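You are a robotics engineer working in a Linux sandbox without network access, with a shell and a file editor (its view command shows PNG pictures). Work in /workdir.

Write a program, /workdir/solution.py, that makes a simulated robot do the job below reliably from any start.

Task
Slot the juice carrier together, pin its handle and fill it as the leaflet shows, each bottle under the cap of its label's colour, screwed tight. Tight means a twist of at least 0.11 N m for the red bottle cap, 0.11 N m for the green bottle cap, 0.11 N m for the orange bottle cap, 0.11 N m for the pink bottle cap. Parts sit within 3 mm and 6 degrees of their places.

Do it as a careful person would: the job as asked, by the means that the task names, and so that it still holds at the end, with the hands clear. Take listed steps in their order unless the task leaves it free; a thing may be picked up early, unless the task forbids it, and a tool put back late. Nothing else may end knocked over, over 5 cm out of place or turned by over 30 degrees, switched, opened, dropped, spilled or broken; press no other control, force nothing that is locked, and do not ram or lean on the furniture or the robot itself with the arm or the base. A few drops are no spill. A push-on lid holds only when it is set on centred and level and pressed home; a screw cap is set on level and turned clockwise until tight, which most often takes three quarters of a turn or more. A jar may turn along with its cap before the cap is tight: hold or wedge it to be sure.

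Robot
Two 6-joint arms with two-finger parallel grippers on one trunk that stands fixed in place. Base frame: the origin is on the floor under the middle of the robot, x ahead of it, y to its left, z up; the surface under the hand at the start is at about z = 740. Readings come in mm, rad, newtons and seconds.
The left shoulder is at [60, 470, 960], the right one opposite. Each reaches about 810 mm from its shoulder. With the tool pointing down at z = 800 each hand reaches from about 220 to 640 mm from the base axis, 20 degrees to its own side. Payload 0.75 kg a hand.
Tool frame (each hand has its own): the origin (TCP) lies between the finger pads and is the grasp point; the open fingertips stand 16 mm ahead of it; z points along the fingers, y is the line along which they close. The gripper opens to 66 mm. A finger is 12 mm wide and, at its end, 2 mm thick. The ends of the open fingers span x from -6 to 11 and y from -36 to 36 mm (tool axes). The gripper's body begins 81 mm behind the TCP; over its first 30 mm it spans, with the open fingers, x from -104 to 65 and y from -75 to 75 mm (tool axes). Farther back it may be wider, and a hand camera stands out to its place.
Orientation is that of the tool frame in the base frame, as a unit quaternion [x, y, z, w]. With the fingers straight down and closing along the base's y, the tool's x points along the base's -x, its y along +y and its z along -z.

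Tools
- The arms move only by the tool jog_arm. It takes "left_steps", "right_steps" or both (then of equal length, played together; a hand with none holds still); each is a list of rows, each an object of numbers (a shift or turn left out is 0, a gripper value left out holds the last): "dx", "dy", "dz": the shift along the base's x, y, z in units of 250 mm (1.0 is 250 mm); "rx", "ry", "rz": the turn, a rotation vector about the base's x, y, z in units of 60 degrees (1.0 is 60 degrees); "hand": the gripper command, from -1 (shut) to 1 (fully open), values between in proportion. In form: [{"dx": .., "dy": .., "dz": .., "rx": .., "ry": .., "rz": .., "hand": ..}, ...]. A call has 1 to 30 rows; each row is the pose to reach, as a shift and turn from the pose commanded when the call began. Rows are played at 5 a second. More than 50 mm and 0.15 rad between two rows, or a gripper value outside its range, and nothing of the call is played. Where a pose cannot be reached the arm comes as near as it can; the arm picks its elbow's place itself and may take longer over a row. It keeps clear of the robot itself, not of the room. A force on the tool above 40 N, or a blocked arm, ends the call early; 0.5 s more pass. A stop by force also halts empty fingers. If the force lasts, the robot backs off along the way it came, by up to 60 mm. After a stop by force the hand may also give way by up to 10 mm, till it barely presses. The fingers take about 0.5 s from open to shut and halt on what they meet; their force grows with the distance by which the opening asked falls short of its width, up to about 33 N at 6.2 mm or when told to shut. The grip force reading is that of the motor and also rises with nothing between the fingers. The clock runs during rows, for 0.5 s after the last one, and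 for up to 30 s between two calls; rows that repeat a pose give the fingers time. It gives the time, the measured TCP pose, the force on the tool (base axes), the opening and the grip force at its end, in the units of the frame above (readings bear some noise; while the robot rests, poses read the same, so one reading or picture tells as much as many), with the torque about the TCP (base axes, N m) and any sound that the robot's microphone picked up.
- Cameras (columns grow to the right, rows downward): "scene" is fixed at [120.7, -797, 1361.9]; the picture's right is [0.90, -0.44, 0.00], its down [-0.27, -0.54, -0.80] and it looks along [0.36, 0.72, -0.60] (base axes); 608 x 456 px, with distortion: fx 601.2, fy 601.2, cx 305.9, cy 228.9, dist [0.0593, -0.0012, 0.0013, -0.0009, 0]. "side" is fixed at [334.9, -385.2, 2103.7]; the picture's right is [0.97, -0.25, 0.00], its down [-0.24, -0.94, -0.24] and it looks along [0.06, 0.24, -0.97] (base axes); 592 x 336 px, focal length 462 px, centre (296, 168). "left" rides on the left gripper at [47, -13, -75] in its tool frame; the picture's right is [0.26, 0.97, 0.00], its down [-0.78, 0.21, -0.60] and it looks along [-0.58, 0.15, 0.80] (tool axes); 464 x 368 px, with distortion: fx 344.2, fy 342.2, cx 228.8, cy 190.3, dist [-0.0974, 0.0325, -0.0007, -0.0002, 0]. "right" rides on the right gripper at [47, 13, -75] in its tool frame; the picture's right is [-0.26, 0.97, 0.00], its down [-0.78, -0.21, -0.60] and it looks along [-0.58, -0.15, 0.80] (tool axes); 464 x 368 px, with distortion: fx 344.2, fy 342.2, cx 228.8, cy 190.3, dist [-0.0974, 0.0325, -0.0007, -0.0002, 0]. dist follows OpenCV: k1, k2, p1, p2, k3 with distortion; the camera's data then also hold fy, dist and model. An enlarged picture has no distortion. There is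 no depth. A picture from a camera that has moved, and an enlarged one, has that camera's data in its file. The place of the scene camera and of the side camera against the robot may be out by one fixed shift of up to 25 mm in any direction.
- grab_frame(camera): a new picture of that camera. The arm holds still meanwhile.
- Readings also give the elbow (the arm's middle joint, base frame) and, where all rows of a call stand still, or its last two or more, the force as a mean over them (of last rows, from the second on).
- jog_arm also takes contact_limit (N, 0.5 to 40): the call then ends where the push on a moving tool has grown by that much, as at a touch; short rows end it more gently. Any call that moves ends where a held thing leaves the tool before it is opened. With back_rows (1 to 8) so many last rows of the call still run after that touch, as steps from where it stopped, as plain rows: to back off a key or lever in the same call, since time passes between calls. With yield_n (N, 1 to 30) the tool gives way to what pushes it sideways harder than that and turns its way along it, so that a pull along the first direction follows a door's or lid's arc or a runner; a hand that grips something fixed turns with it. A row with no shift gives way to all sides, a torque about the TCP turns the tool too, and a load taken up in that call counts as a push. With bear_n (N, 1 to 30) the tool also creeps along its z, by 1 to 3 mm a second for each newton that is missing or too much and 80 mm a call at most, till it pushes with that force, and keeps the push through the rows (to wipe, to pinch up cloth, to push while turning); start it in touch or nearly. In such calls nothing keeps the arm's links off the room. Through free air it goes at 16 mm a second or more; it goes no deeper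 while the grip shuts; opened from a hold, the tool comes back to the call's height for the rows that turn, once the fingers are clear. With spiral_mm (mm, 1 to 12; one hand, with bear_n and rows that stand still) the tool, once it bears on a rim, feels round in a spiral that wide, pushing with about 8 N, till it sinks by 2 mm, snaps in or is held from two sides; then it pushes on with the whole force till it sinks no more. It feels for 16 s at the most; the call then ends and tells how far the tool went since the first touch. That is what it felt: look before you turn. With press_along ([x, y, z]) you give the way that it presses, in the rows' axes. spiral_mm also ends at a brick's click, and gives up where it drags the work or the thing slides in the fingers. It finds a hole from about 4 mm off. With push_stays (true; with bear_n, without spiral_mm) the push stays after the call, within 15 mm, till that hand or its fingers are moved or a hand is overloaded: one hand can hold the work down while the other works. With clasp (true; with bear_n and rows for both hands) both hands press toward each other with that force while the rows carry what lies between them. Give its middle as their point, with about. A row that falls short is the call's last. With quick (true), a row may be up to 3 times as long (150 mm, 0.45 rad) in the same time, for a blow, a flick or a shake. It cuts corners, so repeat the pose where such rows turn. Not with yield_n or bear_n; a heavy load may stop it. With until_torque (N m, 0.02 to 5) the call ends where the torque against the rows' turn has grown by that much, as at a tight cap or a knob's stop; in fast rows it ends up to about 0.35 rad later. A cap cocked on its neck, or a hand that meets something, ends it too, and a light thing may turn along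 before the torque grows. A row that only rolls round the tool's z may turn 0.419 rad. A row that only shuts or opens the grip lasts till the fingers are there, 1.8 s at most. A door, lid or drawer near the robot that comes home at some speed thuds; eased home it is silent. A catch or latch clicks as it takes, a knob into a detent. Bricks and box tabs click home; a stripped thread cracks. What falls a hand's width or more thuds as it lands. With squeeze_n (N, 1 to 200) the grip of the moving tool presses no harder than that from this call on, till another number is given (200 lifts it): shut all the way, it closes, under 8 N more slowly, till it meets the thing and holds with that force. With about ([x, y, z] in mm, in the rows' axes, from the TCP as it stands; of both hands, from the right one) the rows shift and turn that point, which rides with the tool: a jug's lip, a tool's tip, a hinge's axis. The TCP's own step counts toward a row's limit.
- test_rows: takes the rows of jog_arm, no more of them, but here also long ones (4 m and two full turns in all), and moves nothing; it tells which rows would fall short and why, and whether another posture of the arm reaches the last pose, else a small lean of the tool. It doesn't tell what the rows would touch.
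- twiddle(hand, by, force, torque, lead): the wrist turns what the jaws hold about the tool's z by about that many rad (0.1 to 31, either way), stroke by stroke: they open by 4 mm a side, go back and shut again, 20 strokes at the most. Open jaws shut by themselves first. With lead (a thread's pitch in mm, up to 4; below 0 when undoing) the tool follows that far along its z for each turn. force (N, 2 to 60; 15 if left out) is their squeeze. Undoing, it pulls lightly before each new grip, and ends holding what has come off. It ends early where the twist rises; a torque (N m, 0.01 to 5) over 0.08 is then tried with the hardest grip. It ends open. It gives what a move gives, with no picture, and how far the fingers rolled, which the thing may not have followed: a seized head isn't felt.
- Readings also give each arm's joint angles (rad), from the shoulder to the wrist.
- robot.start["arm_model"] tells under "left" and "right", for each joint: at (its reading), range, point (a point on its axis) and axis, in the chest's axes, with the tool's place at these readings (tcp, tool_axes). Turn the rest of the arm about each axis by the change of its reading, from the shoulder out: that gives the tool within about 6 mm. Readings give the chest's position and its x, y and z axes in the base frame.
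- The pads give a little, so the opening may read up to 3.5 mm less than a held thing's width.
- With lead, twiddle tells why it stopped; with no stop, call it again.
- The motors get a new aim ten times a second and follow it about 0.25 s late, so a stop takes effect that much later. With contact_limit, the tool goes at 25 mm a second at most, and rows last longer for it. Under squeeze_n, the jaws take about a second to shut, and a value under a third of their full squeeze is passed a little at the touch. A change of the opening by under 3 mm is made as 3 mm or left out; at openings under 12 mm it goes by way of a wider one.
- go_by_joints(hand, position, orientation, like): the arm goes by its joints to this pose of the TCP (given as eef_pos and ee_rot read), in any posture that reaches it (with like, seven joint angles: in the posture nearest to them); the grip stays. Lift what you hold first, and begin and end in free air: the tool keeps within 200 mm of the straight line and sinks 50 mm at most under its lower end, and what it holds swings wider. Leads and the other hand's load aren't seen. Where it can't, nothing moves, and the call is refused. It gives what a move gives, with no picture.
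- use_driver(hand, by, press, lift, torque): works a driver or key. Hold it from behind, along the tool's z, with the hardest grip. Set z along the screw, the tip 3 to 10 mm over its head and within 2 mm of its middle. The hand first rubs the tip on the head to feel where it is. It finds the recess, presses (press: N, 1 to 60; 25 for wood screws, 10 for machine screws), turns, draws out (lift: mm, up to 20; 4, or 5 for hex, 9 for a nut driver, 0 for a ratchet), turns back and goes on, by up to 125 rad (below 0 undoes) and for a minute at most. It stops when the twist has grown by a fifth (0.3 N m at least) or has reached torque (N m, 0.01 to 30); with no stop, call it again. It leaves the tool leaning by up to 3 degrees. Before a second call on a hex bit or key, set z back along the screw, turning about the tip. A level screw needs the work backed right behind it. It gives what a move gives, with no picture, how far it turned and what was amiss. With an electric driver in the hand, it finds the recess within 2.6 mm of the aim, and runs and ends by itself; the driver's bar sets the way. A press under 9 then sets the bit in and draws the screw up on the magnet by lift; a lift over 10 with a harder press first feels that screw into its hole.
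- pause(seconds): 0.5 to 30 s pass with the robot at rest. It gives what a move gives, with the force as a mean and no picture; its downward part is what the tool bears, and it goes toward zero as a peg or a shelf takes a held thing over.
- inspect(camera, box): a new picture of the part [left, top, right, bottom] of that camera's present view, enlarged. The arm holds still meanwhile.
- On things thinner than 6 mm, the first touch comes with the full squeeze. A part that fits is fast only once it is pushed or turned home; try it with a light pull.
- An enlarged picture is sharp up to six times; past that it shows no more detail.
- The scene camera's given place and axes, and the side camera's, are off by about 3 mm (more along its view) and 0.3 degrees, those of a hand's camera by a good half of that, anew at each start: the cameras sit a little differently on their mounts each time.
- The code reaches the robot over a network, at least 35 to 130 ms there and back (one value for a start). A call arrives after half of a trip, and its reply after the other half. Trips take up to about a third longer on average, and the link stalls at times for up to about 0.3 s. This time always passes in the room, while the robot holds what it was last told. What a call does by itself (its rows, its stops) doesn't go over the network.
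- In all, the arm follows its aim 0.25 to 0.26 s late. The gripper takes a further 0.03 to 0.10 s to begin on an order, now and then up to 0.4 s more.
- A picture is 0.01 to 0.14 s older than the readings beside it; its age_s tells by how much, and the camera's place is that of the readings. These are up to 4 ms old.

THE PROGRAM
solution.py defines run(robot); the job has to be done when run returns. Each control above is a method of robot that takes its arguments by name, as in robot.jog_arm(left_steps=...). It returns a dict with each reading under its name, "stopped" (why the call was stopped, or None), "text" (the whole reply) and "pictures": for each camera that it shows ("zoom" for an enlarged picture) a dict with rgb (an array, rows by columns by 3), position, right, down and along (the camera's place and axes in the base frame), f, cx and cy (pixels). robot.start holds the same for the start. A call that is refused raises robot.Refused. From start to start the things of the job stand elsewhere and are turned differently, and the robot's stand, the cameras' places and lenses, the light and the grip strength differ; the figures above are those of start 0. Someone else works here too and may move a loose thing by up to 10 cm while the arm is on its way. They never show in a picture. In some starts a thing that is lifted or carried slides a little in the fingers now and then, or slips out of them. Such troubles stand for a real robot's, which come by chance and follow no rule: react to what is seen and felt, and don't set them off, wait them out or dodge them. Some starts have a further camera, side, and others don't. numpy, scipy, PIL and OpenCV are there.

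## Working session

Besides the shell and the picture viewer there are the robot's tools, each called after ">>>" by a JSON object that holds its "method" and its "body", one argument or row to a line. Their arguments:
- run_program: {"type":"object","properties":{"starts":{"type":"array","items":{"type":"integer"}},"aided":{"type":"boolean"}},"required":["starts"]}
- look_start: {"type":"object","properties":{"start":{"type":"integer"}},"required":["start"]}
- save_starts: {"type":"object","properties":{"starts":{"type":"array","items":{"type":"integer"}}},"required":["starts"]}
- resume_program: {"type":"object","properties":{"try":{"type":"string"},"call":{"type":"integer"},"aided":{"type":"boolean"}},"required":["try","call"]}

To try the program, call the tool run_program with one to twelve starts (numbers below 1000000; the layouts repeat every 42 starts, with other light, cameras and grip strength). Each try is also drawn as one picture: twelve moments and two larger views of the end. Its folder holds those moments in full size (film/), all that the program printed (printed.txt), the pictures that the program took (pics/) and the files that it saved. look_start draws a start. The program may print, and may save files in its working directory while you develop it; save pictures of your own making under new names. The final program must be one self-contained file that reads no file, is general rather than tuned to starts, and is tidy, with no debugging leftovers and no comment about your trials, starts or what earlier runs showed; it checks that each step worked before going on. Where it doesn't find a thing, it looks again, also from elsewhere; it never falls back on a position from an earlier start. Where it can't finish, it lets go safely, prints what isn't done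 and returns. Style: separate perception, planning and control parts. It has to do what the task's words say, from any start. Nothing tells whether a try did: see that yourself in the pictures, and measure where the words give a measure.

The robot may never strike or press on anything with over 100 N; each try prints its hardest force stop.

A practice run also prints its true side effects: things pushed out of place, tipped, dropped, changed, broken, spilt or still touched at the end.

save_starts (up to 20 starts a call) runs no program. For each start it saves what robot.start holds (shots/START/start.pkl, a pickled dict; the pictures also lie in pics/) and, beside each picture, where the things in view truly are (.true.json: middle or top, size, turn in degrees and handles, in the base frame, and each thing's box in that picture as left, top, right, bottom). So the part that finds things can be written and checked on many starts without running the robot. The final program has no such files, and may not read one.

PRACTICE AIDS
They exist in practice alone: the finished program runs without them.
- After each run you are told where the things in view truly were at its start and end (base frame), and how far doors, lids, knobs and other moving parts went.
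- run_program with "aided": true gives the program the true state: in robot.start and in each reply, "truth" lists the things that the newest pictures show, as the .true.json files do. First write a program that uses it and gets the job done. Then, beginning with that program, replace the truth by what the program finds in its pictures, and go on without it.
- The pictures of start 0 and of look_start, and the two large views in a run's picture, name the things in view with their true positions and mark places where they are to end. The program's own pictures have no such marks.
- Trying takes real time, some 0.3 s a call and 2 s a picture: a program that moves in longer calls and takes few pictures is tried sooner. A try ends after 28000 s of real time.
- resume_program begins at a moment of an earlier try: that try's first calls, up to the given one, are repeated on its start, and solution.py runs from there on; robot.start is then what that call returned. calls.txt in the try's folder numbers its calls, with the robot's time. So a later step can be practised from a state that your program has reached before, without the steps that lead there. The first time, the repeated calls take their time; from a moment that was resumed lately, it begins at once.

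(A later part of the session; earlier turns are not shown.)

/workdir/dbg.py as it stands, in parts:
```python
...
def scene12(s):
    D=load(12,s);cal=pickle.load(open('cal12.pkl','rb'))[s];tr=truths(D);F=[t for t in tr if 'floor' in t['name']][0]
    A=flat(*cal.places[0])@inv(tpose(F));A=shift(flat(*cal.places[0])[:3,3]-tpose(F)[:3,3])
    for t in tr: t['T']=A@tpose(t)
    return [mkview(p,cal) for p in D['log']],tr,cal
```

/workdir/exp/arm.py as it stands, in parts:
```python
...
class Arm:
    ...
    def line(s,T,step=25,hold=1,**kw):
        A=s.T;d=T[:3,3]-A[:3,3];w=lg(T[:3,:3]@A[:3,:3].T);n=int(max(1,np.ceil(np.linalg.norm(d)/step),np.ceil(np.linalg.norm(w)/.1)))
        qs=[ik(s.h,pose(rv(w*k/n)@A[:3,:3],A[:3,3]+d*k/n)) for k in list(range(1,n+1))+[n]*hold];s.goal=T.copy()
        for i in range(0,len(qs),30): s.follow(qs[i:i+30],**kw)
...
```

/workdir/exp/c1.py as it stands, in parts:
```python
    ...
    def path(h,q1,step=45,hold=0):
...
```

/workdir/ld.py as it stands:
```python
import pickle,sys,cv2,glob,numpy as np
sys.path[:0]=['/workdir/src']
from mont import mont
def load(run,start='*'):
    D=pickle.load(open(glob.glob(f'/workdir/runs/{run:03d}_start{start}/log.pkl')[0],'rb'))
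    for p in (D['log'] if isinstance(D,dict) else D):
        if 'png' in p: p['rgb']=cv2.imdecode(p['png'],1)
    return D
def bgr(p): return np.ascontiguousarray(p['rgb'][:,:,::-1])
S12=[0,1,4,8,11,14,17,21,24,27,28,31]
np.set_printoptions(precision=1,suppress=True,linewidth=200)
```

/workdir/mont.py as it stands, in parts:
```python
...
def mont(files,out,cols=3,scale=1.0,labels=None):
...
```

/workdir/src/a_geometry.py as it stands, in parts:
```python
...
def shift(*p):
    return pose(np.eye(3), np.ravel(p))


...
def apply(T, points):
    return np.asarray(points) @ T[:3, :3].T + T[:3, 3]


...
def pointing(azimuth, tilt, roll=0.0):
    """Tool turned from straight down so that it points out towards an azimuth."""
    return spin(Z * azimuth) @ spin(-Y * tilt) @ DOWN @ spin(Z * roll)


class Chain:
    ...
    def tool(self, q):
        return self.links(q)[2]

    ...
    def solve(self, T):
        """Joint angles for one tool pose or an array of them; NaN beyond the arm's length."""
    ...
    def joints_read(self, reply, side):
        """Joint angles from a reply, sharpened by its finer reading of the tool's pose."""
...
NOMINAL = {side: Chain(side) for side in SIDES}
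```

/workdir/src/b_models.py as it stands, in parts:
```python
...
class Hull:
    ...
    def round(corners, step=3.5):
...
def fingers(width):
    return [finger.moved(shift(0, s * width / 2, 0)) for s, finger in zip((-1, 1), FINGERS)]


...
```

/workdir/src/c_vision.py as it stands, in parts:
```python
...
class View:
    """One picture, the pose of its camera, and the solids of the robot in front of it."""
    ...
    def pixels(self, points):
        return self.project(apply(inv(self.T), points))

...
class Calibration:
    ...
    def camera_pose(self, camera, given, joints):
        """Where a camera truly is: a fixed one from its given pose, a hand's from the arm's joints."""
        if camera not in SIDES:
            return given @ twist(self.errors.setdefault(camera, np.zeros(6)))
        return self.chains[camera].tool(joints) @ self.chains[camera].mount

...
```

```bash
cd /workdir; cat > solution.py <<'EOF'
EOF
cat src/a_geometry.py > solution.py; cat >> solution.py <<'EOF'
import pickle
def run(robot):
    log=[];st={'r':robot.start}
    def keep(r): return {k:v for k,v in r.items() if k not in('pictures','arm_model')}
    def joints(h,T):
        q=NOMINAL[h].solve(T);print(h,q);st['r']=robot.go_by_joints(hand=h,position=T[:3,3].tolist(),orientation=Rotation.from_matrix(T[:3,:3]).as_quat().tolist(),like=np.insert(q,2,0).tolist());st['r']=robot.pause(seconds=.5)
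    def snap(cam,tag,box=None):
        r=robot.grab_frame(camera=cam) if box is None else robot.inspect(camera=cam,box=box)
        p=dict(r['pictures'][cam if box is None else 'zoom']);p['png']=cv2.imencode('.png',p.pop('rgb'))[1];p.update(cam=cam,tag=tag,r=keep(st['r']));log.append(p)
    joints('left',shift(230,400,1040)@pointing(-.4,.2))
    for roll,w in((0,1),(np.pi/2,1),(np.pi/2,-.4),(-np.pi/2,-.4),(0,-.4)):
        joints('right',shift(380,-330,900)@pointing(1.1,-.0,roll*.99))
        st['r']=robot.jog_arm(right_steps=[dict(hand=w)]*4)
        snap('scene','z',[200,60,520,330]);snap('right','own')
    pickle.dump(log,open('log.pkl','wb'))
EOF
python - <<'EOF'
import sys;sys.path[:0]=['src']
from a_geometry import *
import json
j=json.load(open('start0/pics/000_scene.json'));print(j)
for p in ([380,-330,900],[380,-330,1050]):
    d=np.array(p)-j['position'];z=d@j['along'];print(j['cx']+j['f']*(d@j['right'])/z,j['cy']+j['f']*(d@j['down'])/z)
for r in (0,1.55,-1.55): print(NOMINAL['right'].solve(shift(380,-330,900)@pointing(1.1,0,r)))
EOF
```

```text
{'position': [120.7, -797.0, 1361.9], 'right': [0.8962, -0.4436, 0.0], 'down': [-0.2655, -0.5363, -0.8012], 'along': [0.3555, 0.718, -0.5984], 'f': 601.2, 'cx': 305.9, 'cy': 228.9, 'fy': 601.2, 'dist': [0.0593, -0.0012, 0.0013, -0.0009, 0], 'model': 'radial', 'age_s': 0.094}
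327.4436856178747 272.27017659809604
330.5924768709903 160.95902207602916
[ 4.12410442e-01  1.05458877e-01  1.99767586e+00  9.02082094e-17
  1.03845791e+00 -6.87589558e-01]
[4.12410442e-01 1.05458877e-01 1.99767586e+00 9.02082094e-17
 1.03845791e+00 8.62410442e-01]
[ 4.12410442e-01  1.05458877e-01  1.99767586e+00  9.02082094e-17
  1.03845791e+00 -2.23758956e+00]
```

```bash
cd /workdir; sed -i 's/shift(380,-330,900)@pointing(1.1,-.0,roll\*.99)/shift(380,-330,900)@pointing(1.06,-.65,roll*.99)/; s/\[200,60,520,330\]/[190,80,470,300]/' solution.py; python - <<'EOF'
import sys;sys.path[:0]=['src']
from a_geometry import *
for r in (0,1.55,-1.55): print(NOMINAL['right'].solve(shift(380,-330,900)@pointing(1.06,-.65,r)))
EOF
```

```text
[ 0.57462793  0.4645288   1.60113228 -0.28751608  1.66393194 -0.42503812]
[ 0.57462793  0.4645288   1.60113228 -0.28751608  1.66393194  1.12496188]
[ 0.57462793  0.4645288   1.60113228 -0.28751608  1.66393194 -1.97503812]
```

>>> {"method": "run_program", "body": {
  "starts": [0],
  "aided": true
}}

```text
start 0: the program ran to its end; ended at 25 s after 27 calls; force stops 0; side effects: none; picture: runs/013_start0/film.png
truly, at the start (base frame, mm): carrier floor middle [427.0, -112.0, 762.0], turned -86.0 degrees; cross board middle [348.0, 137.0, 775.0], turned -93.0 degrees; cross board middle [382.0, 135.0, 775.0], turned -93.0 degrees; cross board middle [416.0, 134.0, 775.0], turned -93.0 degrees; side board middle [450.0, 132.0, 770.0], turned -93.0 degrees; side board middle [484.0, 130.0, 770.0], turned -93.0 degrees; handle board middle [518.0, 129.0, 814.0], turned -93.0 degrees; locking pin middle [284.0, 150.0, 748.0], turned 75.0 degrees; locking pin middle [274.0, 37.0, 748.0], turned 81.0 degrees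; pomegranate juice bottle middle [376.0, -278.0, 788.0], turned -139.0 degrees; apple juice bottle middle [569.0, -172.0, 788.0], turned -121.0 degrees; orange juice bottle middle [645.0, -298.0, 788.0], turned 25.0 degrees; raspberry juice bottle middle [543.0, -253.0, 788.0], turned -7.0 degrees; red bottle cap middle [309.0, -254.0, 747.0], turned 153.0 degrees; green bottle cap middle [612.0, -416.0, 747.0], turned 26.0 degrees; orange bottle cap middle [253.0, -120.0, 747.0], turned 63.0 degrees
truly, at the end (base frame, mm): carrier floor middle [427.0, -112.0, 762.0], turned -86.0 degrees; cross board middle [348.0, 137.0, 775.0], turned -93.0 degrees; cross board middle [382.0, 135.0, 775.0], turned -93.0 degrees; cross board middle [416.0, 134.0, 775.0], turned -93.0 degrees; side board middle [450.0, 132.0, 770.0], turned -93.0 degrees; side board middle [484.0, 130.0, 770.0], turned -93.0 degrees; handle board middle [518.0, 129.0, 814.0], turned -93.0 degrees; locking pin middle [284.0, 150.0, 748.0], turned 75.0 degrees; locking pin middle [274.0, 37.0, 748.0], turned 81.0 degrees; pomegranate juice bottle middle [376.0, -278.0, 788.0], turned -139.0 degrees; apple juice bottle middle [569.0, -172.0, 788.0], turned -121.0 degrees; orange juice bottle middle [645.0, -298.0, 788.0], turned 25.0 degrees; raspberry juice bottle middle [543.0, -253.0, 788.0], turned -7.0 degrees; red bottle cap middle [309.0, -254.0, 747.0], turned 153.0 degrees; green bottle cap middle [612.0, -416.0, 747.0], turned 26.0 degrees; orange bottle cap middle [253.0, -120.0, 747.0], turned 63.0 degrees
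left [ 0.38802068 -0.72961319  2.25875516  0.00241001  1.41246511 -0.01212055]
right [ 0.57462793  0.4645288   1.60113228 -0.28751608  1.66393194 -0.42503812]
right [ 0.57462793  0.4645288   1.60113228 -0.28751608  1.66393194  1.13005025]
right [ 0.57462793  0.4645288   1.60113228 -0.28751608  1.66393194  1.13005025]
right [ 0.57462793  0.4645288   1.60113228 -0.28751608  1.66393194 -1.98012648]
right [ 0.57462793  0.4645288   1.60113228 -0.28751608  1.66393194 -0.42503812]
```

```bash
cd /workdir; cat > t7.py <<'EOF'
from dbg import *
import importlib,b_models
D=load(13);ims=[]
for p in D:
    if p['tag']!='z': continue
    v=View(p,'scene');c=NOMINAL['right'];q=c.joints_read(p['r'],'right');T=c.tool(q);w=p['r']['right_gripper_width']
    k=2;im=cv2.resize(bgr(p),None,fx=k,fy=k,interpolation=cv2.INTER_CUBIC);im=(255*(im/255)**.5).astype(np.uint8)
    for h in fingers(w)+PALM:
        u=v.pixels(apply(T,h.corners));cv2.polylines(im,[cv2.convexHull(((u+.5)*k-.5).astype(np.int32))],True,(0,255,0),1)
    ims.append(im)
mont([ims[i] for i in (0,1,4,2)],'v/a.png',2,1)
EOF
python t7.py
```

```text
(no output)
```

View /workdir/v/a.png

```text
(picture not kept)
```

```bash
cd /workdir; cat > t7.py <<'EOF'
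from dbg import *
D=load(13);ims=[];cal=pickle.load(open('cal12.pkl','rb'))[0]
Z_=[p for p in D if p['tag']=='z']
for p,ax in((Z_[4],1),(Z_[2],0)):
    v=View(p,'scene');v.T=cal.camera_pose('scene',v.given,None);c=cal.chains['right'];q=NOMINAL['right'].joints_read(p['r'],'right');T=c.tool(q);w=p['r']['right_gripper_width'];print(w)
    k=6;u,z=np.meshgrid(np.arange(-60,60,1/k),np.arange(-110,22,1/k));P=np.zeros(u.shape+(3,));P[...,ax]=u;P[...,2]=z
    im=cv2.remap(bgr(p),v.pixels(apply(T,P)).astype(np.float32),None,cv2.INTER_CUBIC);im=(255*(im/255)**.5).astype(np.uint8)
    for a in range(-60,60,10): cv2.line(im,((a+60)*k,0),((a+60)*k,999),(255,200,0) if a else (0,0,255));cv2.putText(im,str(a),((a+60)*k+2,12),0,.4,(0,255,255))
    for a in range(-110,22,10): cv2.line(im,(0,(a+110)*k),(999,(a+110)*k),(255,200,0) if a else (0,0,255));cv2.putText(im,str(a),(2,(a+110)*k-2),0,.4,(0,255,255))
    for h in fingers(w):
        u=(h.corners[:,[ax,2]]+[60,110])*k;cv2.polylines(im,[cv2.convexHull(u.astype(np.int32))],True,(0,255,0),1)
    ims.append(im)
mont(ims,'v/a.png',2,1)
EOF
python t7.py
```

```text
20.1
20.1
```

View /workdir/v/a.png

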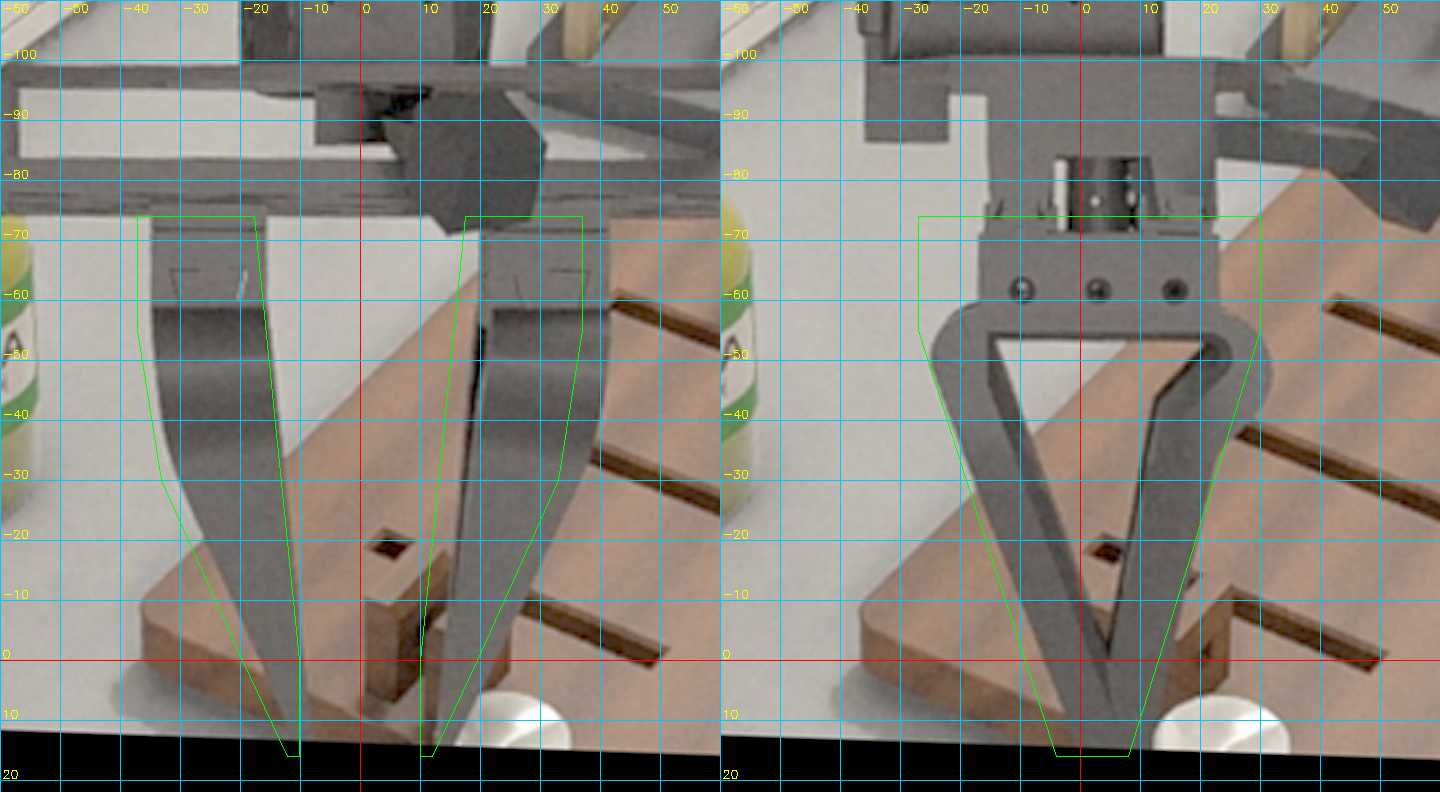

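```bash
cd /workdir; cat > t7.py <<'EOF'
from dbg import *
for s in range(0,32):
    st=pickle.load(open(f'shots/{s}/start.pkl','rb'));P=st['pictures']
    print(s,{c:(np.round(P[c]['position']).astype(int).tolist(),P[c]['rgb'].shape[1]) for c in ('scene','side') if c in P},np.round(st['left_eef_pos']),np.round(st['right_eef_pos']))
mont([bgr([p for p in load(12,s)['log'] if p['tag']=='fixed'][0]) for s in S12[:6]],'v/a.png',3,.8)
EOF
python t7.py
```

```text
0 {'scene': ([121, -797, 1362], 608), 'side': ([335, -385, 2104], 592)} [ 279.   76. 1060.] [ 359. -212.  998.]
1 {'scene': ([238, 660, 1527], 608), 'side': ([239, -282, 1744], 592)} [ 260.  127. 1086.] [ 323. -143. 1047.]
2 {'scene': ([788, 676, 1394], 608), 'side': ([144, 66, 1692], 592)} [427. 338. 994.] [344. -75. 992.]
3 {'scene': ([458, 698, 1393], 608), 'side': ([241, 408, 1986], 592)} [ 260.  124. 1080.] [344. -78. 995.]
4 {'scene': ([249, -549, 1383], 608), 'side': ([300, 258, 1696], 592)} [ 341.  240. 1006.] [ 280.  -69. 1059.]
5 {'scene': ([366, 633, 1453], 608), 'side': ([213, -36, 1790], 592)} [ 276.   86. 1080.] [ 367. -198. 1012.]
6 {'scene': ([119, 699, 1373], 608), 'side': ([224, 119, 1783], 592)} [ 277.   83. 1065.] [ 379. -174.  998.]
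7 {'scene': ([312, -505, 1510], 608), 'side': ([294, 254, 1693], 592)} [379. 174. 996.] [ 279.  -74. 1079.]
8 {'scene': ([621, 550, 1496], 608), 'side': ([252, -141, 1755], 592)} [332. 120. 982.] [ 459. -269.  977.]
9 {'scene': ([249, 586, 1363], 608), 'side': ([289, 49, 1708], 592)} [ 278.   78. 1068.] [ 312. -167. 1084.]
10 {'scene': ([286, -510, 1472], 608), 'side': ([236, 352, 1696], 592)} [ 305.  180. 1065.] [ 278.  -76. 1059.]
11 {'scene': ([636, 506, 1560], 608), 'side': ([146, 31, 1730], 592)} [ 352.  226. 1079.] [ 327. -132. 1041.]
12 {'scene': ([225, -571, 1455], 608), 'side': ([610, -72, 2050], 592)} [ 321.  147. 1017.] [ 269. -106. 1070.]
13 {'scene': ([224, 715, 1345], 608), 'side': ([712, 52, 1677], 592)} [324. 141. 996.] [ 265. -114. 1067.]
14 {'scene': ([396, -752, 1343], 608), 'side': ([344, -76, 1742], 592)} [ 337.  103. 1043.] [ 372. -281. 1014.]
15 {'scene': ([166, -804, 1870], 608), 'side': ([196, 172, 1760], 592)} [ 332.  120. 1038.] [ 369. -194. 1004.]
16 {'scene': ([355, 450, 1567], 608), 'side': ([183, 145, 2045], 592)} [ 275.   87. 1060.] [ 425. -264. 1020.]
17 {'scene': ([743, 277, 1592], 608), 'side': ([120, 20, 2118], 592)} [ 286.   32. 1051.] [ 341. -242. 1050.]
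18 {'scene': ([410, 764, 1415], 608), 'side': ([141, 385, 2024], 592)} [ 360.  211. 1035.] [ 343.  -79. 1002.]
19 {'scene': ([63, 740, 1376], 608), 'side': ([222, 92, 1803], 592)} [ 357.  216. 1033.] [ 270. -101. 1068.]
20 {'scene': ([162, 723, 1366], 608), 'side': ([81, 166, 2069], 592)} [ 313.  164. 1075.] [343. -79. 984.]
21 {'scene': ([590, -696, 1433], 608), 'side': ([288, 170, 1694], 592)} [347.  59. 985.] [ 344. -236. 1075.]
22 {'scene': ([628, 416, 1633], 608), 'side': ([31, -635, 1919], 592)} [ 338.  103. 1048.] [ 379. -174.  991.]
23 {'scene': ([206, -578, 1356], 608), 'side': ([322, 167, 1696], 592)} [ 369.  196. 1022.] [ 321. -146. 1063.]
24 {'scene': ([703, 297, 1602], 608), 'side': ([16, 54, 2054], 592)} [350.  36. 954.] [ 386. -255.  988.]
25 {'scene': ([556, 445, 1598], 608), 'side': ([56, 270, 2023], 592)} [ 266.  114. 1065.] [ 309. -171. 1078.]
26 {'scene': ([176, 644, 1349], 608), 'side': ([263, 171, 1742], 592)} [ 287.   27. 1036.] [ 420. -305. 1020.]
27 {'scene': ([444, -590, 1507], 608), 'side': ([219, 155, 1806], 592)} [ 470.  362. 1006.] [ 280.  -71. 1041.]
28 {'scene': ([674, -445, 1516], 608), 'side': ([-25, 81, 2028], 592)} [ 318.  153. 1046.] [ 333. -118. 1029.]
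29 {'scene': ([186, 665, 1338], 608), 'side': ([645, -21, 1695], 592)} [377. 179. 996.] [ 333. -114. 1043.]
30 {'scene': ([575, 520, 1570], 608), 'side': ([256, -330, 1723], 592)} [ 329.  130. 1051.] [ 372. -188. 1002.]
31 {'scene': ([69, -1425, 1722], 608), 'side': ([370, 5, 1776], 592)} [352.  12. 989.] [ 472. -303.  980.]
```

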